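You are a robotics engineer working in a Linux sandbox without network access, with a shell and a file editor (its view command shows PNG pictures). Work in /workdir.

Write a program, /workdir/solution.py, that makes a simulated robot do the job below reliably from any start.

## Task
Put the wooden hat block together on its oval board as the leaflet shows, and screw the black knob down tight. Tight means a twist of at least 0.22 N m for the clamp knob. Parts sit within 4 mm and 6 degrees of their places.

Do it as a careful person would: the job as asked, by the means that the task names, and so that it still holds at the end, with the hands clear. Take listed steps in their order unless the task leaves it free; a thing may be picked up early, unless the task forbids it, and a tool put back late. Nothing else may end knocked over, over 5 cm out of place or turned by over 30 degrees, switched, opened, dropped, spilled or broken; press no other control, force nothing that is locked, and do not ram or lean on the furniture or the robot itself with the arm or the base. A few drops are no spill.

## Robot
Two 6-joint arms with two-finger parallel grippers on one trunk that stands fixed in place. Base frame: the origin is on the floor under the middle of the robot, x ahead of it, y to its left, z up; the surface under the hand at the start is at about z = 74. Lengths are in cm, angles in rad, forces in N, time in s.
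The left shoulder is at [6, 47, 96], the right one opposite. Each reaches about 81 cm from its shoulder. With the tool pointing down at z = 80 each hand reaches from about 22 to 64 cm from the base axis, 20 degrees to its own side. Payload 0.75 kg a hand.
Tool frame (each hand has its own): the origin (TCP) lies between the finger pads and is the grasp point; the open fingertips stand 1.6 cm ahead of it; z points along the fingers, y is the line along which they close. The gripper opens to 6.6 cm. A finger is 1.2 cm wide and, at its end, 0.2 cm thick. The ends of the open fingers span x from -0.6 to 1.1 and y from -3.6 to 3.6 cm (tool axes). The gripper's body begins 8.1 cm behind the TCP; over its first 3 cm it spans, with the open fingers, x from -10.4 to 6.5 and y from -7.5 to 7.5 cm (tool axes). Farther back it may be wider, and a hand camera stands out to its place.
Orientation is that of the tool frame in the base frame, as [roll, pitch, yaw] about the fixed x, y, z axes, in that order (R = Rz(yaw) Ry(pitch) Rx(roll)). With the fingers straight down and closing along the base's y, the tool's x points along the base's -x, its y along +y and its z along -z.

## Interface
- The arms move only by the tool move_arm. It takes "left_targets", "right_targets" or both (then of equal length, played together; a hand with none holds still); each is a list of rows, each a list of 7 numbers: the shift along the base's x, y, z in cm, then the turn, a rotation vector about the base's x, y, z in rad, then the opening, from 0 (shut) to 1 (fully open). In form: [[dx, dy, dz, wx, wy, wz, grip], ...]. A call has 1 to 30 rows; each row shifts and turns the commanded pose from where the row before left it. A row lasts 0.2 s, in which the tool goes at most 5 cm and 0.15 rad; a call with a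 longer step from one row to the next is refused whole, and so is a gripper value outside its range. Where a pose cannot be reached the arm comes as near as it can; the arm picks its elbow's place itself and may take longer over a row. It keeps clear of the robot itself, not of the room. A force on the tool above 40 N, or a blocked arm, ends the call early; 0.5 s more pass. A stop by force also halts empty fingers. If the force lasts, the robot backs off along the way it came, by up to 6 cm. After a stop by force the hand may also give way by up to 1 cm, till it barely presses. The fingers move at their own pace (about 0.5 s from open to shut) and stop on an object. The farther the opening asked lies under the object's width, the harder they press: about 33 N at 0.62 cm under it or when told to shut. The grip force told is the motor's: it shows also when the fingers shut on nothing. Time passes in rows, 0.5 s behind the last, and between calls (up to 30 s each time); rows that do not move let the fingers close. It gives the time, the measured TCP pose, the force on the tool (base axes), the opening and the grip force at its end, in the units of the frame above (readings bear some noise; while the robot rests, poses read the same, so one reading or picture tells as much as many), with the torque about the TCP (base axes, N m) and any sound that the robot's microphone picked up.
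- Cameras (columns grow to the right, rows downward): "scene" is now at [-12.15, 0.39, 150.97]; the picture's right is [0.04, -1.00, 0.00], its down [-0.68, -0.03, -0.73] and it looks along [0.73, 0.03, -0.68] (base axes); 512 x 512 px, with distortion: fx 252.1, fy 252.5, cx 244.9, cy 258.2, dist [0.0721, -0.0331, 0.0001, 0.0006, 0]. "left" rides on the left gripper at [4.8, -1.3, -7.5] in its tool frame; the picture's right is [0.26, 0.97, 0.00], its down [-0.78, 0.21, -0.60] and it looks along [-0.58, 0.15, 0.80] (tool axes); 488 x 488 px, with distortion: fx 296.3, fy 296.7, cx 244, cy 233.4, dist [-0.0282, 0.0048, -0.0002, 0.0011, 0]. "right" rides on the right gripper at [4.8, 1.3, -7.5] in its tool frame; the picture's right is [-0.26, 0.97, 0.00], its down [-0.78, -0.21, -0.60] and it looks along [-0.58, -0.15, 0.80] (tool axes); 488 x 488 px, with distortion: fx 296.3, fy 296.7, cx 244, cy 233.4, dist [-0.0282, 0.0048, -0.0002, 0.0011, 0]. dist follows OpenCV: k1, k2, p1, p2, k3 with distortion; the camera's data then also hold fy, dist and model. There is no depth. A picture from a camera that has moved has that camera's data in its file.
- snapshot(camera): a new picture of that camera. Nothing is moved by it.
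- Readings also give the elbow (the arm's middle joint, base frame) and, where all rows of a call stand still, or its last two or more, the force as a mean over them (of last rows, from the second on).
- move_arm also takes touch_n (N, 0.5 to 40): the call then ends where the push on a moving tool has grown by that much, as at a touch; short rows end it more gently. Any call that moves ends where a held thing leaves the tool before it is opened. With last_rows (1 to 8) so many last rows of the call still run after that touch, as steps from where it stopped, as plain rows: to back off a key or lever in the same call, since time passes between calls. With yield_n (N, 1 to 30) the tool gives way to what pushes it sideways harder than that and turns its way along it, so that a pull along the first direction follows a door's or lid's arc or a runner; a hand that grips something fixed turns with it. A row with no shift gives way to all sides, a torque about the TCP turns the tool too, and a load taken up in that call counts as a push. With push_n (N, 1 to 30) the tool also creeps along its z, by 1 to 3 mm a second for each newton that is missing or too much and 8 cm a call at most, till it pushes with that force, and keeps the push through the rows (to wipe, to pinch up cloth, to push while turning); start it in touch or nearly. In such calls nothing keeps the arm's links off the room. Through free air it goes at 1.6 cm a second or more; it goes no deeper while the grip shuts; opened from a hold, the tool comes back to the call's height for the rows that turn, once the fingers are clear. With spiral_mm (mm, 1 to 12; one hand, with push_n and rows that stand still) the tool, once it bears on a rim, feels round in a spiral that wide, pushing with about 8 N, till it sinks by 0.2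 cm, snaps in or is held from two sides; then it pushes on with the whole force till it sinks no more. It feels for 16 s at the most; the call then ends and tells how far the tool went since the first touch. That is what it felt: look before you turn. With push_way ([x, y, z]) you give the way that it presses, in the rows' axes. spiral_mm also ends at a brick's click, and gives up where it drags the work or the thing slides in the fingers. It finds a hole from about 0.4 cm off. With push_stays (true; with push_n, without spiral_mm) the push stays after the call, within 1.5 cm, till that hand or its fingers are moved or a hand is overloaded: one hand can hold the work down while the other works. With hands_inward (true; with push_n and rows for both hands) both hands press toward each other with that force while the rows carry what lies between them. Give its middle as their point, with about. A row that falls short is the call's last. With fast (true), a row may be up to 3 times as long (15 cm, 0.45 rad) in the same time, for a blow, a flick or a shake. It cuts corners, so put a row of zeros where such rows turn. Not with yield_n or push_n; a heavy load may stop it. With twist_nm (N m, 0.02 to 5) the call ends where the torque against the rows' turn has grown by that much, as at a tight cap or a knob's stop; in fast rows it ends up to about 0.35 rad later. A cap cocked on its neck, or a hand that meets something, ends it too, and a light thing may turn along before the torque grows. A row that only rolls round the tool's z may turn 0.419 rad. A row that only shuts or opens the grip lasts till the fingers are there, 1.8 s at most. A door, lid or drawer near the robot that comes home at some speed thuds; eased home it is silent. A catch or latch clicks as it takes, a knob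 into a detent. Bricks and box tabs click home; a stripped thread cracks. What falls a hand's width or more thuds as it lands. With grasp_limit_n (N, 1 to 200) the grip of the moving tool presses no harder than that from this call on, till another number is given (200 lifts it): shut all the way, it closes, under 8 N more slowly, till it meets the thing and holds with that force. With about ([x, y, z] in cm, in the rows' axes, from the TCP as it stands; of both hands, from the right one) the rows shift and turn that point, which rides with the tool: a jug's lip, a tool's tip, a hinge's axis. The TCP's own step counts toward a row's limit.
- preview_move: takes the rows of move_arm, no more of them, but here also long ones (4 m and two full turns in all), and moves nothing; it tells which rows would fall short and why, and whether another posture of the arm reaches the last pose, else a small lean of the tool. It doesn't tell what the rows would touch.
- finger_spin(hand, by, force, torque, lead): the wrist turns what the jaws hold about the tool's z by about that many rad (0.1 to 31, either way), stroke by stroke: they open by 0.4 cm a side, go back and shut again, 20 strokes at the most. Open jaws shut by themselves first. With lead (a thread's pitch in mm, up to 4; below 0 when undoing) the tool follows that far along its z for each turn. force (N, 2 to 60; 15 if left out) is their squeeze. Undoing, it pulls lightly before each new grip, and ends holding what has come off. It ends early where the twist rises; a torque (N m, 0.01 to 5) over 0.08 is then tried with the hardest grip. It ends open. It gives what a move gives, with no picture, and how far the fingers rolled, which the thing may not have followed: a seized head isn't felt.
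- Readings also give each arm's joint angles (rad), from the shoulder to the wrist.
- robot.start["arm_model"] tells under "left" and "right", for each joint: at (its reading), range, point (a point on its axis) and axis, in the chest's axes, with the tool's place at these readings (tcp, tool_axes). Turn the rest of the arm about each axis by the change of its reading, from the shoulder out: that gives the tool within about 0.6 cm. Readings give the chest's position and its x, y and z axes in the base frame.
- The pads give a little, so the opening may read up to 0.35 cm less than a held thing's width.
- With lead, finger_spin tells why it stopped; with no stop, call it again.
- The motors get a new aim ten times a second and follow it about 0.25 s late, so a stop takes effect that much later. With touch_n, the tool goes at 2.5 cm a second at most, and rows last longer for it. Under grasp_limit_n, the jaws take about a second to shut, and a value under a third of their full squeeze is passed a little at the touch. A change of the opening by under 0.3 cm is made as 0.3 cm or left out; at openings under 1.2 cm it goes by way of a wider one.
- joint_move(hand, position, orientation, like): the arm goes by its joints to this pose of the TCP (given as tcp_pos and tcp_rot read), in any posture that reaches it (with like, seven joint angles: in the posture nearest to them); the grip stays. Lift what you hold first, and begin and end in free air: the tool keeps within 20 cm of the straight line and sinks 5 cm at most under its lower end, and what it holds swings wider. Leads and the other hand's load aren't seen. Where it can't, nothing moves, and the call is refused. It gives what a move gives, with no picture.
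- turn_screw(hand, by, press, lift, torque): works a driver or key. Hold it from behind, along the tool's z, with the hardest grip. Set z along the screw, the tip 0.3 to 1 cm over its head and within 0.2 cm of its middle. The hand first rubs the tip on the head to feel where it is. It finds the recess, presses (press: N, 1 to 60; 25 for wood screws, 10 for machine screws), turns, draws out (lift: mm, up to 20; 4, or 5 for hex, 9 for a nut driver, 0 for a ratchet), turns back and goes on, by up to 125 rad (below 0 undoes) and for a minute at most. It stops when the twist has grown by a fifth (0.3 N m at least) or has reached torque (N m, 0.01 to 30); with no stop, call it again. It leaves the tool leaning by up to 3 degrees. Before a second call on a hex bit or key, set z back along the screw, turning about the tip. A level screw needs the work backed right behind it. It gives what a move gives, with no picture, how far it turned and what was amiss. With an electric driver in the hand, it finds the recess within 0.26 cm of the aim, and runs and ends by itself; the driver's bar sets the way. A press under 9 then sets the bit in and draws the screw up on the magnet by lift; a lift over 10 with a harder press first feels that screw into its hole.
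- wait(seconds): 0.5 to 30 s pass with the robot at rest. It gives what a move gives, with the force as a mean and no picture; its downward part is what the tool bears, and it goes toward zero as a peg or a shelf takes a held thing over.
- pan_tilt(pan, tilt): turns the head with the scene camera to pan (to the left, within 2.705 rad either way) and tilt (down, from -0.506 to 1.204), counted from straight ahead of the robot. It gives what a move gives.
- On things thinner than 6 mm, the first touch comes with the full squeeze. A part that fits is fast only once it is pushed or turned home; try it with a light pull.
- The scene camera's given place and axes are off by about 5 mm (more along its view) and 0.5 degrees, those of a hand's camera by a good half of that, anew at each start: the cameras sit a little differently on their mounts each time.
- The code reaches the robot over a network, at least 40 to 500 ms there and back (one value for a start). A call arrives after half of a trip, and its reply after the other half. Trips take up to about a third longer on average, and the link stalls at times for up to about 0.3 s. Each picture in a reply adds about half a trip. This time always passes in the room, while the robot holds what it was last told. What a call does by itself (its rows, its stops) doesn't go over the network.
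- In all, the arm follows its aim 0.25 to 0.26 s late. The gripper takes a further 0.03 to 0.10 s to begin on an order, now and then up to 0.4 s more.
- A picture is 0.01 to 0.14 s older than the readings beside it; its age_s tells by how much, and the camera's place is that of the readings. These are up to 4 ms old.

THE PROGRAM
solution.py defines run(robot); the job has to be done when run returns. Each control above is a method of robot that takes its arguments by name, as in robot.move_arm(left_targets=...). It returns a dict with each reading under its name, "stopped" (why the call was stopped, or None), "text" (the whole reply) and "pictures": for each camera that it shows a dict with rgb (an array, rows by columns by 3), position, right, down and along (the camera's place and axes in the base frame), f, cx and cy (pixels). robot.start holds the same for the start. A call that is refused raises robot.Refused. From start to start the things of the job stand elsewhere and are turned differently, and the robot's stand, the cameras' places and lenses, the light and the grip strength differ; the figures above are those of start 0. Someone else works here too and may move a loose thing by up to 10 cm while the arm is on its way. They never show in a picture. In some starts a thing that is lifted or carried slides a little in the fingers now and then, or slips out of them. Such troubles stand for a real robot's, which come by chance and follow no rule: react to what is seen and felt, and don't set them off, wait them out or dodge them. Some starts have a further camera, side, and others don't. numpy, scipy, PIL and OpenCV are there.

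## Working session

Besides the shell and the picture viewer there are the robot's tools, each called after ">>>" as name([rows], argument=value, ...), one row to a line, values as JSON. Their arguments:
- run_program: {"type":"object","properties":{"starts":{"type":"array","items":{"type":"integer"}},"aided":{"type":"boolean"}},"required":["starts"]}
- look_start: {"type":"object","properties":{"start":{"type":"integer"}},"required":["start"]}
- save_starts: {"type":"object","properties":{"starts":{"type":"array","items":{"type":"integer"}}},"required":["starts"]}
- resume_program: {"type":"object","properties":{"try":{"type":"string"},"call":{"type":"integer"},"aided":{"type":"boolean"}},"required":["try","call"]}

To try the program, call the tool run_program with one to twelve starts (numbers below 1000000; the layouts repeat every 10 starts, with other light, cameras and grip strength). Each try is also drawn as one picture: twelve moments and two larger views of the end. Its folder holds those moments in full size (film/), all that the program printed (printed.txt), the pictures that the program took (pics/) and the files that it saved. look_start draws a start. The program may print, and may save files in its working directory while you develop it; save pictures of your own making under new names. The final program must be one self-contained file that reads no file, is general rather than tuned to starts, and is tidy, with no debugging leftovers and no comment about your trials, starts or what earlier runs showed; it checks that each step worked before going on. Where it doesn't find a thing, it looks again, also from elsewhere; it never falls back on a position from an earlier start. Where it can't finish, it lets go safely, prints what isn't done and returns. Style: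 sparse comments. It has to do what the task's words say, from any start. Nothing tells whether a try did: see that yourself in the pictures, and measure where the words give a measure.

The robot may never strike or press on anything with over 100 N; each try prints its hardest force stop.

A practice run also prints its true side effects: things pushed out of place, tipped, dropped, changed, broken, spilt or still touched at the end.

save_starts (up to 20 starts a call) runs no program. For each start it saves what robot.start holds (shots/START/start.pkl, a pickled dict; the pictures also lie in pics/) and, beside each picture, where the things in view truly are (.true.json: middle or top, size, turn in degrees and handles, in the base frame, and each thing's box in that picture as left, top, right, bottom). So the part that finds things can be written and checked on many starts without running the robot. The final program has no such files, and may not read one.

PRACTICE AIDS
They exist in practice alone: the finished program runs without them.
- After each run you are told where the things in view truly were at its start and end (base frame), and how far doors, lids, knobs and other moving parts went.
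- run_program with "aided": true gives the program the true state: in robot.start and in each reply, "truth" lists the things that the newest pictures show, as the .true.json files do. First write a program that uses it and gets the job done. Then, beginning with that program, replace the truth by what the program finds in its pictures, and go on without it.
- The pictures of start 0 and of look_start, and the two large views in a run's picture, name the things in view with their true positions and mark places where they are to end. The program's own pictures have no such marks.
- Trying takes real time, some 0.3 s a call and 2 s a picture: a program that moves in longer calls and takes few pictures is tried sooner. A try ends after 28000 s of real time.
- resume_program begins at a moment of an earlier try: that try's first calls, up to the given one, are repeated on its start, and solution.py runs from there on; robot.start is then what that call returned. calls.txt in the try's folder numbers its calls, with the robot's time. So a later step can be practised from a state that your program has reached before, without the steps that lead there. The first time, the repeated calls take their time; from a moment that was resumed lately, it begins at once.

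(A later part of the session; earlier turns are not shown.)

```bash
cd /workdir; grep -v "observe\|survey\|  plan" runs/019_start1/printed.txt | sed 's/slack ([^)]*)//' | cut -c1-200 | sed -n 6,90p
```

```text
 180  392.1   grip 0.00 -> 4.99 20.7
 182  395.2   glide (-0.46 0.03 -1.34 | -0.5 1.5 0.4) F [2.3, 0.5, -6.7]
 183  396.6   glide (-0.10 0.01 -0.22 | 0.0 0.5 0.1) F [5.5, 1.5, -6.7]
 183  396.6   rise (-0.10 0.01 -0.22 | 0.0 0.5 0.1) lag [  2. -36.  -8. -12.  -9.  17.]
 184  396.6   held side 2 w 4.99 in hand (-0.15 -0.28 0.03 | 1.6 -1.1 -0.7)  miss 
 191  410.1   held side 2 w 4.99 in hand (0.00 -0.01 -0.00 | 0.1 0.0 -0.1)  miss (-0.34 -0.43 4.72 | -0.5 0.2 -0.4)
 193  417.5   settle 2 (-0.01 -0.06 -0.02 | -0.2 -0.1 -0.1) lag [  5. -25. -12.  -3.  -4.  17.]
 194  417.5   held side 2 w 4.99 in hand (0.00 0.00 -0.00 | -0.0 0.0 -0.0)  miss (-0.08 -0.15 2.85 | -0.1 0.1 -0.0)
 195  420.5   glide (-0.03 -0.04 0.21 | -0.1 -0.0 -0.1) F [0.0, -0.5, 0.1]
 196  422.4   glide (-0.00 0.06 0.61 | 0.2 -0.2 -0.3) F [-4.2, -3.6, 3.5]
 197  422.4   held side 2 w 4.99 in hand (0.01 0.01 -0.01 | -0.1 0.2 0.0)  miss (0.11 -0.19 0.17 | -0.3 -0.1 -0.3)
 198  424.6   grip 5.91 -> 5.89 0.0
 199  426.8   glide (-0.43 -0.38 -1.90 | -1.5 1.8 0.9) F [0.1, 0.3, -4.3]
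 200  428.2   glide (-0.05 -0.21 -0.49 | -0.6 0.7 0.1) F [3.2, 2.6, -3.6]
 200  428.2   rise (-0.05 -0.21 -0.49 | -0.6 0.7 0.1) lag [  1. -24.  -0.  -1. -13.   9.]
 201  428.2 SEATED long1(0.06 -0.02 0.07 | -0.1 -0.1 0.4) long2(-0.01 0.01 0.07 | -0.5 0.1 -0.0) short1(0.07 0.01 0.09 | 0.0 -0.1 -0.1) short2(0.03 -0.11 0.13 | 0.2 0.3 -0.3) side2(0.11 -0.11 0.07 | -
 201  428.2 CHECKPOINT ('side',) real 58
 205  439.3   inspect side 1 (60.7 36.4 74.0 -85)
 207  445.2   settle 1 (-0.03 0.19 -0.63 | 0.8 0.7 0.1) lag [ 1. -8. -6. -8. -0. -1.]
 209  448.6   glide (-0.09 0.05 -0.07 | 0.2 0.2 0.4) F [0.7, 0.3, 1.9]
 210  450.2   grip 0.00 -> 4.96 20.8
 212  452.8   glide (-0.52 0.09 -1.33 | 0.3 1.4 0.2) F [2.4, -1.0, -7.5]
 213  454.2   glide (-0.17 0.07 -0.23 | 0.2 0.4 0.1) F [7.7, -0.4, -6.1]
 213  454.2   rise (-0.17 0.07 -0.23 | 0.2 0.4 0.1) lag [  1. -21. -18. -12.   6.   1.]
 214  454.2   held side 1 w 4.96 in hand (-0.04 -0.01 0.01 | 0.6 -0.4 -0.2)  miss 
 216  461.0   held side 1 w 4.96 in hand (-0.01 -0.00 0.00 | 0.0 0.1 0.1)  miss (0.22 -0.14 4.66 | 0.0 -0.1 0.2)
 219  471.9   settle 3 (-0.01 0.07 -0.04 | 0.0 0.1 -0.0) lag [  3. -12. -16. -14.   2.   7.]
 220  471.9   held side 1 w 4.96 in hand (0.00 -0.01 -0.00 | 0.0 0.0 0.0)  miss (-0.02 -0.11 2.88 | -0.4 -0.0 -0.1)
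 221  474.9   glide (0.16 0.03 0.07 | -0.1 0.2 0.0) F [-0.7, 0.4, -1.1]
 222  476.8   glide (0.16 0.05 0.46 | -0.1 0.2 0.1) F [-6.0, 6.9, 4.3]
 223  476.8   held side 1 w 4.96 in hand (-0.03 0.01 -0.01 | -0.0 -0.3 -0.1)  miss (0.00 0.11 0.10 | -0.7 0.4 0.0)
 224  479.0   grip 5.91 -> 5.97 0.1
 225  481.3   glide (-0.28 0.51 -1.19 | 1.6 0.7 -0.2) F [1.2, -0.6, -3.9]
 226  482.7   glide (-0.11 0.21 -0.44 | 0.7 0.4 0.1) F [-0.6, 0.5, -3.8]
 226  482.7   rise (-0.11 0.21 -0.44 | 0.7 0.4 0.1) lag [ -0. -12.  -7. -10.  -5.   3.]
 227  482.7 SEATED long1(0.06 -0.01 0.05 | -0.1 0.0 0.5) long2(-0.01 0.02 0.03 | -0.3 0.0 -0.0) short1(0.06 0.00 0.04 | 0.2 0.2 -0.2) short2(0.03 -0.11 0.12 | 0.2 0.3 -0.3) side2(-0.03 0.12 0.08 | 0.0
 227  482.7 CHECKPOINT ('end',) real 101
 232  506.0   inspect end 2 (64.5 10.5 74.0 -104)
 234  513.9   settle 1 (-0.20 -0.08 -0.33 | 0.2 0.7 -0.4) lag [  0. -17.  -1.  -3. -13.  -5.]
 237  521.6   settle 2 (0.08 0.12 0.18 | -0.0 -0.1 0.2) lag [  2. -22.   2.  -2. -21.  -4.]
 238  524.4   glide (0.25 0.08 0.29 | 0.0 -0.3 0.6) F [-1.9, 1.8, 2.8]
 239  526.0   grip 0.00 -> 5.10 21.0
 241  528.9   glide (-0.01 0.02 -0.79 | 0.4 0.7 -0.2) F [2.0, -1.7, -4.4]
 242  530.3   glide (0.03 -0.05 0.37 | -0.2 -0.2 -0.1) F [14.1, -10.1, -3.7]
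 242  530.3   rise (0.03 -0.05 0.37 | -0.2 -0.2 -0.1) lag [  1. -39.  18.   3. -30. -11.]
 243  530.3   held end 2 w 5.10 in hand (-0.02 -0.05 -0.02 | 0.5 -0.3 0.7)  miss 
 250  541.8   held end 2 w 5.10 in hand (0.01 0.08 0.05 | -0.9 0.3 -0.2)  miss 
 252  549.1   settle 2 (0.06 -0.04 0.18 | -0.0 -0.2 -0.0) lag [ -2. -15.  -9.   5.   2.  -7.]
 253  551.0   glide (0.05 0.02 0.29 | 0.1 -0.3 -0.0) F [1.1, -0.6, 1.4]
 254  552.4   grip 6.05 -> 6.12 0.1
 255  554.6   glide (-0.42 0.33 -0.93 | 0.8 1.6 -0.3) F [1.0, -1.2, -3.0]
 256  556.0   glide (-0.03 0.02 -0.16 | -0.0 0.3 -0.0) F [2.3, -1.2, -3.4]
 256  556.0   rise (-0.03 0.02 -0.16 | -0.0 0.3 -0.0) lag [ -1. -14.  -9.  -0.  -3.  -5.]
 256  556.0 CHECKPOINT ('end',) real 161
 260  566.2   inspect end 2 (43.7 22.4 74.0 60)
 262  572.3   settle 1 (-0.02 0.01 0.32 | -0.5 0.1 0.1) lag [ -4.  -7. -10.   8.  -5. -11.]
 264  575.2   glide (0.24 0.02 0.14 | 0.0 -0.5 -0.2) F [0.0, -0.5, 2.7]
 265  576.8   grip 0.00 -> 5.10 20.4
 266  578.7   glide (-0.08 0.11 -0.27 | 0.4 0.3 -0.2) F [1.6, -0.4, -5.7]
 266  578.7   rise (-0.08 0.11 -0.26 | 0.4 0.3 -0.2) lag [ -4.  -7. -10.   8.  -5. -11.]
 267  578.7   held end 2 w 5.10 in hand (-0.03 0.00 -0.01 | 0.3 -0.2 -0.2)  miss 
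 269  583.4   held end 2 w 5.10 in hand (-0.00 0.01 0.00 | -0.1 -0.1 0.2)  miss (-0.36 0.06 10.78 | -0.2 -0.8 0.0)
 281  601.7   settle 12 (-0.06 -0.07 -0.11 | 0.1 -0.0 0.2) lag [  1. -29.   4.  -0.  -8.  -1.]
 282  601.7   held end 2 w 5.10 in hand (0.60 -0.09 -0.20 | 0.8 6.3 -0.6)  miss (-0.33 0.64 9.96 | 6.5 0.7 0.8)
 285  613.9   settle 3 (-0.14 0.03 -0.04 | 0.1 -0.4 0.1) lag [  1. -13. -14.  -0.   5.  -1.]
 286  613.9   held end 2 w 5.10 in hand (0.00 -0.01 -0.01 | 0.0 -0.0 0.0)  miss (-0.09 0.09 9.85 | -0.2 -0.2 0.1)
 287  616.9   glide (-0.14 -0.22 0.86 | -0.5 -0.5 -0.0) F [-0.9, -0.8, 10.9]
 288  618.7   glide (0.01 0.09 0.75 | -0.2 -0.1 -0.2) F [-0.6, 0.3, -1.3]
 289  622.2   settle 1 (0.03 0.03 -0.04 | 0.0 0.1 -0.2) lag [  1. -13. -14.  -0.   5.  -1.]
 290  622.2   held end 2 w 5.13 in hand (0.14 -0.08 -0.15 | 0.5 1.1 0.5)  miss (-0.19 0.17 9.90 | 1.5 0.3 -0.7)
 292  629.8   settle 2 (0.03 0.04 0.15 | 0.0 0.0 -0.3) lag [ -1. -12. -11.   2.   5.  -2.]
 293  629.8   held end 2 w 5.13 in hand (-0.85 0.15 0.08 | -1.2 -8.2 -1.1)  miss (0.04 -0.91 10.03 | -8.0 -1.4 0.7)
 305  649.7   settle 12 (-0.09 0.09 0.16 | -0.3 -0.1 -0.1) lag [ -1. -38.  22.   5. -16.  -3.]
 306  649.7   held end 2 w 5.10 in hand (-2.06 -0.02 -0.45 | 0.3 -20.4 -0.6)  miss (-0.15 -1.97 10.42 | -20.2 0.8 0.5)
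Traceback (most recent call last):
  File "solution.py", line 1534, in run
    try: _main(_Rec(robot))
  File "solution.py", line 1545, in _main
    for kind in ('side','side','end','end','end'): job.step(kind)
  File "solution.py", line 1432, in step
    self.insert(arm, k)
  File "solution.py", line 1413, in insert
    arm.glide(tool(entry - 1.2, offset), 0.35)
  File "solution.py", line 854, in glide
    raise Trouble(f"the {self.hand} arm does not reach")
```

```bash
cd /workdir; grep "observe" runs/019_start1/printed.txt | awk '{print $1}' | tr '\n' ' '
```

```text
171 176 184 191 194 197 201 203 208 214 216 220 223 227 229 235 243 250 258 263 267 269 282 282 286 290 293 293 306 306 
```

```bash
cd /workdir; ls; ls dev dev/src runs | head -100; wc -l dev/src/*.py
```

```text
dev
pics
runs
shots
solution.py
start0
dev:
ba.py
build.py
cal_f.py
cal_p.py
cal_p2.py
cal_p3.py
core.py
dtools.py
err.pkl
err.py
err2.py
err2lib.py
explore_lib.py
fric.py
g.json
g3.json
jerr.py
kin0.py
logv.py
mock.py
plansim.py
poses2.pkl
res.py
shapes.py
sheet.py
src
tools.py
vis.py

dev/src:
1_base.py
2_vision.py
3_motion.py
4_job.py
dbg.py

runs:
002_start1
003_start4
004_start0
005_start4
006_start8
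007_start8
009_start0
010_start1
011_start1
012_start1
013_start1
014_start1
015_start1
016_start1
017_start1
018_start1
019_start1
  321 dev/src/1_base.py
  369 dev/src/2_vision.py
  317 dev/src/3_motion.py
  452 dev/src/4_job.py
   77 dev/src/dbg.py
 1536 total
```

```bash
cd /workdir; cat dev/src/1_base.py
```

```text
"""Puts the wooden hat block together on its oval board and screws the clamp knob tight.

Lengths are in cm, angles in rad, and poses are 4 x 4 matrices in the base frame.
"""
import copy

import cv2
import numpy as np
from scipy.spatial import ConvexHull
from scipy.spatial.transform import Rotation

TABLE = 74.0
UP = np.array([0.0, 0.0, 1.0])
HANDS = ("left", "right")


class Trouble(Exception):
    """A step did not work; the job looks again and takes it up afresh."""


# ---------------------------------------------------------------- geometry

def rot(w):
    return cv2.Rodrigues(np.asarray(w, float))[0]


def about(axis, angle):
    """Rotations about the base's x (0), y (1) or z (2), for one angle or many."""
    angle = np.asarray(angle, float)
    R = np.zeros(angle.shape + (3, 3))
    i, j = (axis + 1) % 3, (axis + 2) % 3
    R[..., axis, axis] = 1
    R[..., i, i] = R[..., j, j] = np.cos(angle)
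    R[..., j, i], R[..., i, j] = np.sin(angle), -np.sin(angle)
    return R


def frame(R=np.eye(3), p=(0, 0, 0)):
    R, p = np.asarray(R, float), np.asarray(p, float)
    T = np.zeros(np.broadcast_shapes(R.shape[:-2], p.shape[:-1]) + (4, 4))
    T[..., :3, :3], T[..., :3, 3], T[..., 3, 3] = R, p, 1
    return T


def shifted(T, d):
    return frame(T[..., :3, :3], T[..., :3, 3] + d)


def inv(T):
    return frame(T[:3, :3].T, -T[:3, :3].T @ T[:3, 3])


def apply(T, P):
    if T.ndim == 2:
        return np.asarray(P) @ T[:3, :3].T + T[:3, 3]
    return P @ T[:, :3, :3].swapaxes(1, 2) + T[:, None, :3, 3]


def nudge(T, d):
    return frame(rot(d[3:]) @ T[..., :3, :3], T[..., :3, 3] + d[:3])


def gap(A, B):
    return np.r_[A[:3, 3] - B[:3, 3], Rotation.from_matrix(A[:3, :3] @ B[:3, :3].T).as_rotvec()]


def norm(v):
    return np.linalg.norm(v, axis=-1)


def unit(v):
    return v / (norm(v)[..., None] + 1e-12)


def ramp(v, zero, one):
    return np.clip((v - zero) / (one - zero), 0, 1)


def level(xy, z):
    return np.c_[np.asarray(xy, float), np.full(len(xy), z)]


def oval(a, b, t):
    return np.c_[a * np.cos(t), b * np.sin(t)]


def circle(r, at=(0, 0), n=16):
    return oval(r, r, np.arange(n) * 2 * np.pi / n) + at


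def rectangle(x, y):
    return np.array([(x, y), (-x, y), (-x, -y), (x, -y)])


def grid(lo, hi, step):
    axes = [np.linspace(a, b, int(np.ceil((b - a) / step)) + 1) for a, b in zip(lo, hi)]
    return np.stack(np.meshgrid(*axes), -1).reshape(-1, len(lo))


def disc(at, radius, step):
    xy = grid((-radius, -radius), (radius, radius), step)
    return xy[norm(xy) <= radius] + at[:2]


# ---------------------------------------------------------------- the things of the job

PLAIN, HOLE, STEEL = range(3)


class Shape:
    """Edges to match against pictures, and convex solids that hide and obstruct."""

    def __init__(self):
        self.edges, self.solids, self.outlines = [], [], {}

    def add_edges(self, A, B, n1, n2, tag):
        crease = (np.sum(n1 * n2, 1) < 0.85) | (tag == HOLE)
        self.edges.append(np.c_[A, B, n1, n2, crease, np.full(len(A), tag)])

    def solid(self, V):
        hull = ConvexHull(V)
        planes = hull.equations[np.unique(hull.equations.round(4), axis=0, return_index=True)[1]]
        mid = (V.min(0) + V.max(0)) / 2
        self.solids.append((planes, V[hull.vertices], mid, norm(V - mid).max()))
        return hull

    def convex(self, *rings, tag=PLAIN):
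        V = np.vstack(rings)
        hull = self.solid(V)
        face, corner = np.nonzero(hull.neighbors > np.arange(len(hull.neighbors))[:, None])
        A, B = (V[hull.simplices[face, (corner + k) % 3]] for k in (1, 2))
        n1, n2 = hull.equations[face, :3], hull.equations[hull.neighbors[face, corner], :3]
        keep = np.sum(n1 * n2, 1) < 1 - 1e-7
        self.add_edges(A[keep], B[keep], n1[keep], n2[keep], tag)
        return self

    def prism(self, xy, height):
        after = np.roll(xy, -1, 0)
        side = unit(np.cross(level(after - xy, 0), UP))
        up = np.tile(UP, (len(xy), 1))
        self.add_edges(level(xy, 0), level(after, 0), side, -up, PLAIN)
        self.add_edges(level(xy, height), level(after, height), side, up, PLAIN)
        self.add_edges(level(xy, 0), level(xy, height), side, np.roll(side, 1, 0), PLAIN)
        return self

    def hole(self, at, radius, z):
        A, up = level(circle(radius, at, 24), z), np.tile(UP, (24, 1))
        self.add_edges(A, np.roll(A, -1, 0), up, up, HOLE)
        return self

    def done(self):
        E = np.vstack(self.edges)
        cuts = np.ceil(norm(E[:, 3:6] - E[:, :3]) + 1e-6).astype(int)
        step = (np.arange(cuts.sum()) - np.repeat(np.cumsum(cuts) - cuts, cuts))[:, None]
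        E = np.repeat(E, cuts, 0)
        piece = (E[:, 3:6] - E[:, :3]) / np.repeat(cuts, cuts)[:, None]
        self.A, self.B = E[:, :3] + piece * step, E[:, :3] + piece * (step + 1)
        self.n1, self.n2, self.crease, self.tag = E[:, 6:9], E[:, 9:12], E[:, 12] > 0, E[:, 13].astype(int)
        cells = np.floor(self.A / 0.9)
        self.skin = self.A[np.unique(cells, axis=0, return_index=True)[1]]
        self.height = self.A[:, 2].max()
        self.core = UP * self.A[self.tag == PLAIN, 2].max() / 2
        return self


BOARD_TOP, PIN_TOP, ROD_TOP = 1.6, 3.2, 13.5
LONG_PIN, SHORT_PIN = (5.93, 8.721), (10.684, 4.024)
BRIMS = {"long": dict(outer=(14.07, 12.645), inner=(9.411, 7.962), spans=(0.88, 0.875), middle=-np.pi / 2,
                      origin=(0, -8.8), holes=((5.92, -0.043), (-5.92, -0.043))),
         "short": dict(outer=(14.052, 12.539), inner=(9.31, 7.861), spans=(0.677, 0.673), middle=0.0,
                       origin=(10.65, 0), holes=((0.031, 4.024), (0.031, -4.024)))}


def board_shape():
    xy = oval(15.2, 13.7, np.arange(96) * np.pi / 48)
    shape = Shape().prism(xy, BOARD_TOP)
    shape.solid(np.r_[level(xy[::2], 0), level(xy[::2], BOARD_TOP)])
    for at in np.r_[rectangle(*LONG_PIN), rectangle(*SHORT_PIN)]:
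        shape.convex(level(circle(0.375, at), BOARD_TOP), level(circle(0.375, at), PIN_TOP - 0.22),
                     level(circle(0.26, at), PIN_TOP), tag=STEEL)
    return shape.convex(level(circle(0.385), BOARD_TOP), level(circle(0.375), ROD_TOP - 0.08),
                        level(circle(0.29), ROD_TOP), tag=STEEL)


def brim_shape(outer, inner, spans, middle, origin, holes):
    out, within = (oval(*axes, middle + np.linspace(-s, s, 33)) - origin for axes, s in zip((outer, inner), spans))
    shape = Shape().prism(np.r_[out, within[::-1]], 2.2)
    for i in range(0, 32, 4):
        xy = np.r_[out[i:i + 5:2], within[i:i + 5:4]]
        shape.solid(np.r_[level(xy, 0), level(xy, 2.2)])
    for at in holes:
        shape.hole(at, 0.453, 2.2)
    return shape


def side_shape():
    rings = []
    for z, inset in [(0, 0)] + [(6.594 + 2.606 * np.sin(u), 2.345 * (1 - np.cos(u)))
                                for u in np.linspace(0, np.pi / 2, 8)]:
        a, b = np.array([9.143, 7.589]) - inset - 0.0142 * z
        t = np.arcsin(2.366 / b)
        rings.append(level(oval(a, b, np.linspace(t - np.pi, -t, 25)) + (0, 5.05), z))
    return Shape().convex(*rings)


def end_shape():
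    rings = [level([(-2.684, 2.396), (-2.684, -2.396)], z) for z in (0, 8.4)]
    for z, inset in [(0, 0)] + [(6.488 + 2.712 * np.sin(u), 2.096 * (1 - np.cos(u)))
                                for u in np.linspace(0, 0.7825, 4)]:
        a, b = np.array([9.21, 7.691]) - inset - 0.0243 * z
        t = np.arcsin(2.396 / b)
        rings.append(level(oval(a, b, np.linspace(-t, t, 7)) - (6.5, 0), z))
    return Shape().convex(*rings)


def centre_shape():
    return Shape().convex(level(rectangle(3.39, 2.0), 0), level(rectangle(3.79, 2.4), 1.4),
                          level(rectangle(3.8, 2.4), 8.4)).hole((0, 0), 0.477, 8.4)


def bar_shape():
    xy = oval(1, 1, (np.arange(40) + 0.5) * np.pi / 20)
    xy = np.sign(xy) * np.sqrt(np.abs(xy))
    rings = [level(xy * (6.63 - inset, 2.358 - inset), z) for z, inset in ((0, 0.05), (1.33, 0), (1.81, 0.13))]
    return Shape().convex(*rings, level(xy * (3.0, 1.06), 2.0)).hole((0, 0), 0.478, 2.0)


def knob_shape():
    shape = Shape().convex(level(circle(1.81, n=24), 0.76), level(circle(1.81, n=24), 1.87),
                           level(circle(1.69, n=24), 2.0)).hole((0, 0), 0.426, 2.0)
    return shape.convex(level(circle(0.8), 0), level(circle(0.8), 0.76), tag=STEEL)


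def leaflet_shape():
    return Shape().convex(level(rectangle(21, 9.65), 0), level(rectangle(21, 0.1) + (0, 4.5), 26.5))


def hat_shape():
    shape = Shape().convex(level(circle(14), 0), level(circle(14), 2))
    return shape.convex(level(circle(9.5), 2), level(circle(8.5), 9), level(circle(6), 11.5))


def finger_ring(sign, z, x0, x1, thickness):
    return [(x, sign * y, z) for x in (x0, x1) for y in ((1.6 - z) * 0.097, thickness)]


FINGER = ((1.6, -0.12, 0.88, 0.16), (-3.5, -1.94, 1.9, 2.38), (-4.6, -2.4, 3.0, 2.8), (-5.8, -2.7, 3.2, 3.0),
          (-8.1, -2.2, 2.4, 3.0))
PINCH = np.array([0.38, 0.0, 1.5])


def finger_shape(sign):
    shape = Shape().convex(*(finger_ring(sign, *ring) for ring in FINGER[:2]))
    shape.solid(np.vstack([finger_ring(sign, *ring) for ring in FINGER[1:]]))
    return shape


SHAPES = {kind: shape.done() for kind, shape in dict(
    board=board_shape(), long=brim_shape(**BRIMS["long"]), short=brim_shape(**BRIMS["short"]), side=side_shape(),
    end=end_shape(), centre=centre_shape(), bar=bar_shape(), knob=knob_shape(), leaflet=leaflet_shape(),
    hat=hat_shape(), finger=finger_shape(1), thumb=finger_shape(-1)).items()}

# The leaflet's order, with each kind's place on the board; a pair's second place is half a turn on.
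SEATS = dict(long=(0, -8.678, BOARD_TOP), short=(10.653, 0, BOARD_TOP), side=(0, -5.15, BOARD_TOP),
             end=(6.53, 0, BOARD_TOP), centre=(0, 0, BOARD_TOP), bar=(0, 0, 10.0), knob=(0, 0, 12.0))
PAIRS = ("long", "short", "side", "end")
HEAVY = ("side", "end", "centre")
PARTS = [f"{kind} {i}" for kind in SEATS for i in range(1, 3 if kind in PAIRS else 2)]
TITLES = dict(long="long brim piece", short="short brim piece", side="crown side piece", end="crown end piece",
              centre="centre block", bar="crease bar", knob="clamp knob")


def kind_of(name):
    return name.split()[0]


def seats_of(kind):
    return [frame(about(2, turn)) @ frame(p=SEATS[kind]) for turn in (0, np.pi)]


# ---------------------------------------------------------------- the arm's kinematics

SHOULDERS = {"left": np.array([6.0, 47.0, 96.0]), "right": np.array([6.0, -47.0, 96.0])}
UPPER_ARM, FOREARM, WRIST = np.array([5.955, 0.0, 30.0]), 30.0, 19.975
CRANK = np.arctan2(UPPER_ARM[0], UPPER_ARM[2])
DOWN = about(1, np.pi)


def forward(hand, q):
    """The tool's pose at these joint angles, and its motion per joint."""
    point, R, axes, points = SHOULDERS[hand], np.eye(3), [], []
    links = (UP * 0, UPPER_ARM, UP * FOREARM, UP * 0, UP * 0, UP * WRIST)
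    for angle, axis, link in zip(q, (2, 1, 1, 2, 1, 2), links):
        axes.append(R[:, axis])
        points.append(point)
        R = R @ about(axis, angle)
        point = point + R @ link
    return frame(R, point), np.c_[np.cross(axes, point - np.array(points)), axes].T


def backward(hand, T):
    """Joint angles for one tool pose or many; out of reach the elbow comes out straight."""
    w = T[..., :3, 3] - T[..., :3, 2] * WRIST - SHOULDERS[hand]
    upper = norm(UPPER_ARM)
    bend = np.arccos(np.clip((np.sum(w * w, -1) - upper ** 2 - FOREARM ** 2) / (2 * upper * FOREARM), -1, 1))
    pan = np.arctan2(w[..., 1], w[..., 0])
    pitch = np.arctan2(norm(w[..., :2]), w[..., 2]) - np.arctan2(FOREARM * np.sin(bend), upper + FOREARM * np.cos(bend))
    M = (about(2, pan) @ about(1, pitch + bend)).swapaxes(-1, -2) @ T[..., :3, :3]
    return np.stack([pan, pitch - CRANK, bend + CRANK, np.arctan2(M[..., 1, 2], M[..., 0, 2]),
                     np.arccos(np.clip(M[..., 2, 2], -1, 1)), np.arctan2(M[..., 2, 1], -M[..., 2, 0])], -1)


def strain(q, spare=1.0):
    """How awkward a posture is; infinite near a joint's end, a straight elbow or a straight wrist."""
    _, pitch, elbow, twist, wrist, roll = np.moveaxis(q, -1, 0)
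    bend = elbow - CRANK
    fit = ((bend > 0.16 + 0.18 * spare) & (bend < 2.65) & (pitch < 1.2 - 0.04 * spare) & (pitch > -1.3)
           & (np.abs(twist) < 2.2 - 0.4 * spare) & (wrist > 0.2 + 0.15 * spare) & (wrist < 2.17 - 0.1 * spare)
           & (np.abs(roll) < 3.03 - 0.15 * spare))
    cost = ramp(bend, 0.7, 0.3) ** 2 + ramp(wrist, 0.7, 0.3) ** 2 + 0.3 * ramp(np.abs(roll), 2.3, 2.9)
    return np.where(fit, cost + 0.2 * twist ** 2, np.inf)
```

```bash
cd /workdir; cat dev/src/3_motion.py
```

```text
# ---------------------------------------------------------------- room to move

class Terrain:
    """Height map of what stands on the table, grown sideways by every margin up to 7 cm."""

    CELL, CORNER, SIZE = 0.25, np.array([-5.0, -100.0]), np.array([460, 800])

    def __init__(self, things):
        top = np.full(self.SIZE, TABLE, np.float32)
        for shape, T in things:
            for planes, V, _, _ in shape.solids:
                cells = self.cells(apply(T, V))
                (i0, j0), (i1, j1) = cells.min(0), cells.max(0) + 1
                xy = np.stack(np.mgrid[i0:i1, j0:j1], -1) * self.CELL + self.CORNER
                n = planes[:, :3] @ T[:3, :3].T
                room = n @ T[:3, 3] - planes[:, 3] - xy @ n[:, :2].T
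                z = (room[..., n[:, 2] > 0.2] / n[n[:, 2] > 0.2, 2]).min(-1)
                steep = (n[:, 2] > 1e-3) & (n[:, 2] <= 0.2)
                z = np.minimum(z, ((room[..., steep] + 0.05) / n[steep, 2]).min(-1, initial=np.inf))
                within = np.all(room - z[..., None] * n[:, 2] > -0.08, -1)
                top[i0:i1, j0:j1] = np.maximum(top[i0:i1, j0:j1], np.where(within, z, TABLE))
        for shoulder in SHOULDERS.values():
            cv2.circle(top, tuple(map(int, self.cells(shoulder)[::-1])), int(8 / self.CELL), 98.0, -1)
        grown = [top]
        for k in range(28):
            grown.append(cv2.dilate(grown[-1], cv2.getStructuringElement((cv2.MORPH_RECT, cv2.MORPH_CROSS)[k % 2], (3, 3))))
        self.grown = np.array(grown)

    def cells(self, P):
        return np.clip(np.round((P[..., :2] - self.CORNER) / self.CELL).astype(int), 0, self.SIZE - 1)

    def shortfall(self, P, margins, wider=0.0):
        """By how much each set of points has to rise to keep its margins."""
        cells = self.cells(P)
        k = np.minimum(np.round((margins + wider) / self.CELL).astype(int), len(self.grown) - 1)
        return (self.grown[k, cells[..., 0], cells[..., 1]] + margins - P[..., 2]).max(-1)


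def hand_points(opening):
    """Points of the fingers and the hand in the tool frame, each with the margin that it has to keep."""
    rings, points = np.array(FINGER)[::-1], []
    for z in np.r_[1.6:-4:-0.7, -4.6:-8.2:-1.1]:
        x0, x1, thickness = (np.interp(z, rings[:, 0], rings[:, k]) for k in (1, 2, 3))
        inner = (1.6 - z) * 0.097
        xy = grid((x0, inner), (x1, thickness), 0.9)
        xy = xy[np.isin(xy[:, 0], (x0, x1)) | np.isin(xy[:, 1], (inner, thickness))] + (0, opening / 2)
        points += [level(level(xy * (1, s), z), 0.15 + 0.06 * (1.6 - z)) for s in (1, -1)]
    for lo, hi in (((-2.7, -7.5, -11), (3.2, 7.5, -8.1)), ((-10.4, -2.5, -14), (-4, 2.5, -8.1)),
                   ((3.5, -3, -11), (6.5, 3, -7.2))):
        points.append(level(grid(lo, hi, 2.2), 1.25))
    points.append(level([(0, 0, -14), (0, 0, -17), (0, 0, -20), (0, 0, -22)], 4.5))
    points = np.vstack(points)
    return points[:, :3], points[:, 3]


def headroom(terrain, hand, T, opening, wider=0.0):
    """By how much the hand and forearm at these poses have to rise to be clear."""
    points, margins = hand_points(opening)
    pan, pitch, elbow = backward(hand, T)[:, :3].T
    forearm = (about(2, pan) @ about(1, pitch + elbow))[:, None, :, 2]
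    wrist = apply(T, -UP[None] * WRIST)
    P = np.concatenate([apply(T, points), wrist - forearm * np.array([5, 10, 15, 20])[:, None]], 1)
    return terrain.shortfall(P, np.r_[margins, [4.0] * 4], wider)


def sweeps(start, goal):
    """Ways from one tool pose to another that keep a load level: either way round, straight or bowed."""
    change, line = goal[:3, :3] @ start[:3, :3].T, goal[:3, 3] - start[:3, 3]
    yaw = np.arctan2(change[1, 0] - change[0, 1], change[0, 0] + change[1, 1])
    tilt = Rotation.from_matrix(about(2, -yaw) @ change).as_rotvec()
    for turn in (yaw, yaw - np.copysign(2 * np.pi, yaw)):
        for bow in (0, 7, -7, 14, -14, 24, -24):
            t = np.linspace(0, 1, int(max(norm(line) + 2 * abs(bow), 15 * (abs(turn) + norm(tilt))) / 1.5) + 3)[:, None]
            R = about(2, turn * t[:, 0]) @ Rotation.from_rotvec(t * tilt).as_matrix() @ start[:3, :3]
            yield frame(R, start[:3, 3] + t * line + bow * np.sin(np.pi * t) * unit(np.cross(line, UP)))


def strides(T):
    """The length of each step along poses, with turns counted at 22 cm a rad."""
    turn = Rotation.from_matrix(T[1:, :3, :3] @ T[:-1, :3, :3].swapaxes(1, 2)).magnitude()
    return np.maximum(norm(np.diff(T[:, :3, 3], axis=0)), 22 * turn) + 1e-6


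class Arm:
    """Drives one arm. Its aim is in joint readings; the command leads the aim by friction and a learnt lag."""

    FRICTION = np.array([0.003, 0.013, 0.004, 0.003, 0.004, 0.003])
    BACK_OFF = np.array([0.022, 0.07, 0.042, 0.04, 0.049, 0.042])
    APPROACH = np.array([0.5, 1, 1, 0.78, 0.58, 0.42, 0.3, 0.21, 0.14, 0.08, 0.035, 0, 0])[:, None]

    def __init__(self, job, hand):
        self.job, self.hand, self.load = job, hand, None
        self.opening, self.lag, self.sense = 6.6, np.zeros(6), np.zeros(6)
        self.command = frame(DOWN, np.add(job.robot.start[hand + "_tcp_pos"], 0.3 * UP))
        self.aim = backward(hand, self.command)

    @property
    def q(self):
        return self.job.belief.joints[self.hand]

    @property
    def width(self):
        return self.job.reply[self.hand + "_grip_width"]

    def pose(self, q=None):
        belief = copy.copy(self.job.belief)
        belief.joints = {self.hand: self.q if q is None else q}
        return belief.pose(self.hand)

    def solve(self, T):
        return self.job.belief.solve(self.hand, T)

    def learn(self, share):
        self.lag = np.clip(self.lag + share * (self.aim - self.q), -0.06, 0.06)

    def play(self, path, halting=False, **options):
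        """Runs through joint readings, a row each. Gives the reason if the robot stopped early."""
        calls, effort = [[]], 0
        for q in path:
            # Hoisting a load far out reads as a large force, unless it is done in short calls.
            hoisting = self.load and q[1] > 0.7 and q[1] - self.aim[1] < -0.004 and kind_of(self.load) in HEAVY
            self.sense = np.clip(self.sense + (q - self.aim) / 0.003, -1, 1)
            goal = forward(self.hand, q + self.lag + self.FRICTION * self.sense)[0]
            step = gap(goal, self.command)
            n = int(np.ceil(max(norm(step[:3]) / 4.8, norm(step[3:]) / 0.145, 1)))
            for _ in range(n):
                effort += 1 if halting or hoisting else 0
                if len(calls[-1]) == 30 or effort > 2:
                    calls, effort = calls + [[]], min(effort, 1)
                calls[-1].append([*map(float, step / n), float(np.clip(self.opening / 6.6, 0, 1))])
            self.command, self.aim = goal, q
        for rows in calls:
            reply = self.job.call("move_arm", **{self.hand + "_targets": rows}, **options)
            stop = reply["stopped"] or ("a row fell short" if "short by" in reply["text"] else None)
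            if stop:
                self.resync()
            if self.load and self.width < self.job.spans[self.load] - 1.0:
                raise Trouble(f"the {TITLES[kind_of(self.load)]} left the fingers")
            if stop:
                return stop

    def resync(self):
        """After a stop the robot's command is its measured pose."""
        self.aim, self.sense, self.command = self.q, np.zeros(6), forward(self.hand, self.q)[0]

    def paced(self, T, speed):
        """Joint readings along poses at so many cm a row, easing in and out, and slower at full stretch."""
        q = self.solve(T)
        along = np.r_[0, np.cumsum(strides(T) * (1 + speed * ramp(q[1:, 2] - CRANK, 0.6, 0.4)))]
        rows = int(np.ceil(along[-1] / speed)) + 1
        weights = np.minimum(np.minimum(np.arange(rows) + 1, rows - np.arange(rows)), 2)
        at = np.cumsum(weights) / weights.sum() * along[-1]
        return list(np.stack([np.interp(at, along, joint) for joint in q.T], 1))

    def line(self, start, goal):
        step = gap(goal, start)
        return np.array([nudge(start, step * t) for t in np.linspace(0, 1, 12)])

    def glide(self, goal, speed=1.0, **options):
        poses = self.line(self.pose(self.aim), goal)
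        if not np.isfinite(strain(self.solve(poses[-1]), 0)):
            raise Trouble(f"the {self.hand} arm does not reach")
        return self.play(self.paced(poses, speed) + [self.solve(goal)], **options)

    def wrist(self, T):
        return T[..., :3, 3] - T[..., :3, 2] * WRIST - SHOULDERS[self.hand] - self.job.belief.offsets[self.hand][6:9]

    def drawn_in(self, T, reach=57.8):
        """Poses shifted toward the shoulder till the wrist is within this reach."""
        wrist = self.wrist(T)
        excess = (norm(wrist[..., :2]) - np.sqrt(np.maximum(reach ** 2 - wrist[..., 2] ** 2, 1))).clip(0)
        return shifted(T, -unit(wrist * (1, 1, 0)) * excess[..., None])

    def rise(self, height, speed=1.5):
        """Goes up by this much, and makes up for the weight of a load."""
        self.aim = self.q
        goal = self.drawn_in(shifted(self.pose(), height * UP), max(59.3, norm(self.wrist(self.pose()))))
        for _ in range(4):
            if not self.glide(goal, speed):
                if goal[2, 3] - self.pose()[2, 3] < 0.7:
                    break
                self.learn(0.8)

    def need(self, terrain, poses):
        """By how much each pose on a way has to rise for the hand and its load to pass."""
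        need = headroom(terrain, self.hand, poses, max(self.width, self.opening), 1.25) + 1.3
        if self.load:
            skin = apply(poses @ self.job.belief.local[self.load], SHAPES[kind_of(self.load)].skin)
            need = np.maximum(need, terrain.shortfall(skin, np.zeros(skin.shape[1]), 1.75) + 2.0)
        return need

    def way_to(self, goal):
        """The lowest clear way to a pose, apart from its first and last climb."""
        job, start, best = self.job, self.pose(self.aim), (np.inf, None)
        terrain = job.terrain(self.load)
        by_joints = np.array([self.pose(q) for q in np.linspace(self.aim, self.solve(goal), 40)])
        for poses in [*sweeps(start, goal), by_joints]:
            poses = self.drawn_in(poses)
            along = np.r_[0, np.cumsum(strides(poses))]
            for _ in range(3):
                lift = (self.need(terrain, poses) - 1.2 * (np.abs(along[:, None] - along) - 2).clip(0)).max(1).clip(0)
                lifted = shifted(poses, lift[:, None] * UP)
                poses = self.drawn_in(lifted)
                if np.abs(poses - lifted).max() < 0.3:
                    break
            q = self.solve(poses)
            if np.isfinite(strain(q, 0)[1:]).all() and np.abs(np.diff(q, axis=0)).max() < 0.45:
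                cost = strides(np.array([start, *poses, goal])).sum()
                if self.load:
                    carried = poses @ job.belief.local[self.load]
                    risk = (0.15 * (carried[:, 2, 3] - TABLE) + 20 * (1 - carried[:, 2, 2])
                            + 3 * ~job.on_table(carried[:, :2, 3], 3))
                    cost += risk[1:] @ strides(poses)
                if cost < best[0]:
                    best = cost, poses
        if best[1] is None:
            raise Trouble(f"the {self.hand} arm has no clear way")
        return best[1]

    def travel(self, goal):
        for pace in (1, 0.7, 0.5, 0.4):
            start, poses, path = self.pose(self.aim), self.way_to(goal), []
            if norm(poses[0, :3, 3] - start[:3, 3]) > 0.2:
                path += self.paced(self.line(start, poses[0]), 2.0 * pace)
            path += self.paced(poses, (2.6 if self.load else 3.6) * pace)
            if norm(poses[-1, :3, 3] - goal[:3, 3]) > 0.2:
                path += [path[-1]] + self.paced(self.line(poses[-1], goal), 1.8 * pace)
            if not self.play(path + [self.solve(goal)], halting=pace < 1):
                return
        raise Trouble(f"the {self.hand} arm is held up on its way")

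    def settle(self, goal, tolerance, tries=3):
        """Comes to a pose from just above, so that every joint's friction acts as in the descent to follow."""
        q = self.solve(goal)
        if not np.isfinite(strain(q, 0)):
            raise Trouble(f"the {self.hand} arm does not reach")
        way = np.where(self.solve(shifted(goal, -UP)) - q > -0.002, 1, -1)
        for _ in range(tries):
            if self.play(q - way * self.BACK_OFF * self.APPROACH):
                continue
            miss = gap(goal, self.pose())
            if norm(miss[:2]) + 6 * abs(miss[5]) < tolerance and abs(miss[2]) < 0.3 and norm(miss[3:5]) < 0.02:
                break
            self.learn(0.8)

    def grip(self, opening):
        self.opening = opening
        self.play([self.aim] * 3)


# ---------------------------------------------------------------- ways to hold the parts

def pinches(kind):
    """Where a part can be pinched: point, closing direction, width and cost, in its own frame."""
    across = (0, 1, 0)
    if kind in BRIMS:
        brim = BRIMS[kind]
        a, b = np.mean([brim["outer"], brim["inner"]], 0)
        return [((*(oval(a, b, brim["middle"] + t)[0] - brim["origin"]), 1.05),
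                 unit(level(oval(b, a, brim["middle"] + t), 0)[0]), 4.7, 9 * t * t)
                for t in np.linspace(-0.5, 0.5, 11) * brim["spans"][0] / 0.88]
    if kind == "side":
        return [((x, 0.12 + 0.02 * x * x, 6.1), across, 5.15 - 0.045 * x * x, 0.3 * x * x) for x in (-2, -1, 0, 1, 2)]
    if kind == "end":
        return [((-0.3, 0, 7.2), across, 4.8, 0.5), ((-0.05, 0, 6.0), (1, 0, 0), 5.25, 0)]
    if kind == "centre":
        return [((x, 0, 7.2), across, 4.8, 0.3 * x * x) for x in (-1.5, 0, 1.5)]
    if kind == "bar":
        return [((x, 0, 1.2), across, 4.7, 0.3 * x * x) for x in (-1.5, 0, 1.5)]
    return [((0, 0, 1.3), (np.cos(t), np.sin(t), 0), 3.6, 0) for t in np.arange(8) * np.pi / 8]


def far_pinches(kind):
    """Askew pinches near an edge, good only for fetching a part that stands at the end of the arm's reach."""
    if kind not in ("end", "centre"):
        return []
    return [(point + along * np.cross(UP, axis), about(2, skew) @ axis, width / np.cos(skew), 4 + 30 * skew ** 2)
            for point, axis, width, _ in pinches(kind) for along in (-1.2, 1.2) for skew in (-0.33, -0.17, 0, 0.17, 0.33)]


def grasps_of(kind):
    """Tool poses in a part's frame, leaning about the closing direction; widths; costs; which may seat it."""
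    poses, widths, costs, square = [], [], [], []
    for n, (point, axis, width, cost) in enumerate(pinches(kind) + far_pinches(kind)):
        far = n >= len(pinches(kind))
        leans = np.radians([lean for lean in range(-65, 66, 5) if not far or abs(lean) > 30])
        for y in np.multiply.outer((1, -1), axis):
            R = np.c_[np.cross(UP, y), y, -UP] @ about(1, leans)
            unseen = np.sum((SHAPES[kind].core - point)[:2] * R[:, :2, 0], 1).clip(0)
            poses += list(frame(R, point - R @ PINCH))
            widths += [width] * len(R)
            costs += list(cost + 0.2 * unseen)
            square += [not far] * len(R)
    return np.array(poses), np.array(widths), np.array(costs), np.array(square)


GRASPS = {kind: grasps_of(kind) for kind in SEATS}

# How far above its place a part comes free, and from how high it may be let go.
ENTRY = dict(long=1.6, short=2.2, side=2.2, end=9.2, centre=11.9, bar=3.5, knob=1.5)
LET_GO = dict(long=0, short=0, side=0, end=2.8, centre=2.8, bar=0.5, knob=0)


def rate(belief, terrain, hand, T, openings, lift, let_go=0.0):
    """The cost of each tool pose and of the way up from it, and how high it has to stay to be clear."""
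    cost = np.where((T[:, 2, 2] < -0.3) & (np.abs(T[:, 2, 1]) < 0.2), strain(belief.solve(hand, T)), np.inf)
    cost = np.maximum(cost, strain(belief.solve(hand, shifted(T, lift * UP)), 0.7))
    openings, above = np.broadcast_to(np.round(np.minimum(openings, 6.6), 1), len(T)), np.zeros(len(T))
    for opening in np.unique(openings[np.isfinite(cost)]):
        k = np.isfinite(cost) & (openings == opening)
        need = np.array([headroom(terrain, hand, T[k], opening, wider) for wider in (0, 0.25, 0.75)])
        above[k] = need[0].clip(0)
        cost[k] += np.where(need[0] > let_go, np.inf, np.array([1.5, 0.7]) @ (need[1:] > above[k] + 0.1))
    lean = np.arccos(np.clip(-T[:, 2, 2], -1, 1))
    return cost + 2 * lean ** 2 + 0.8 * (-T[:, 2, 0]).clip(0) + 0.5 * above, above
```

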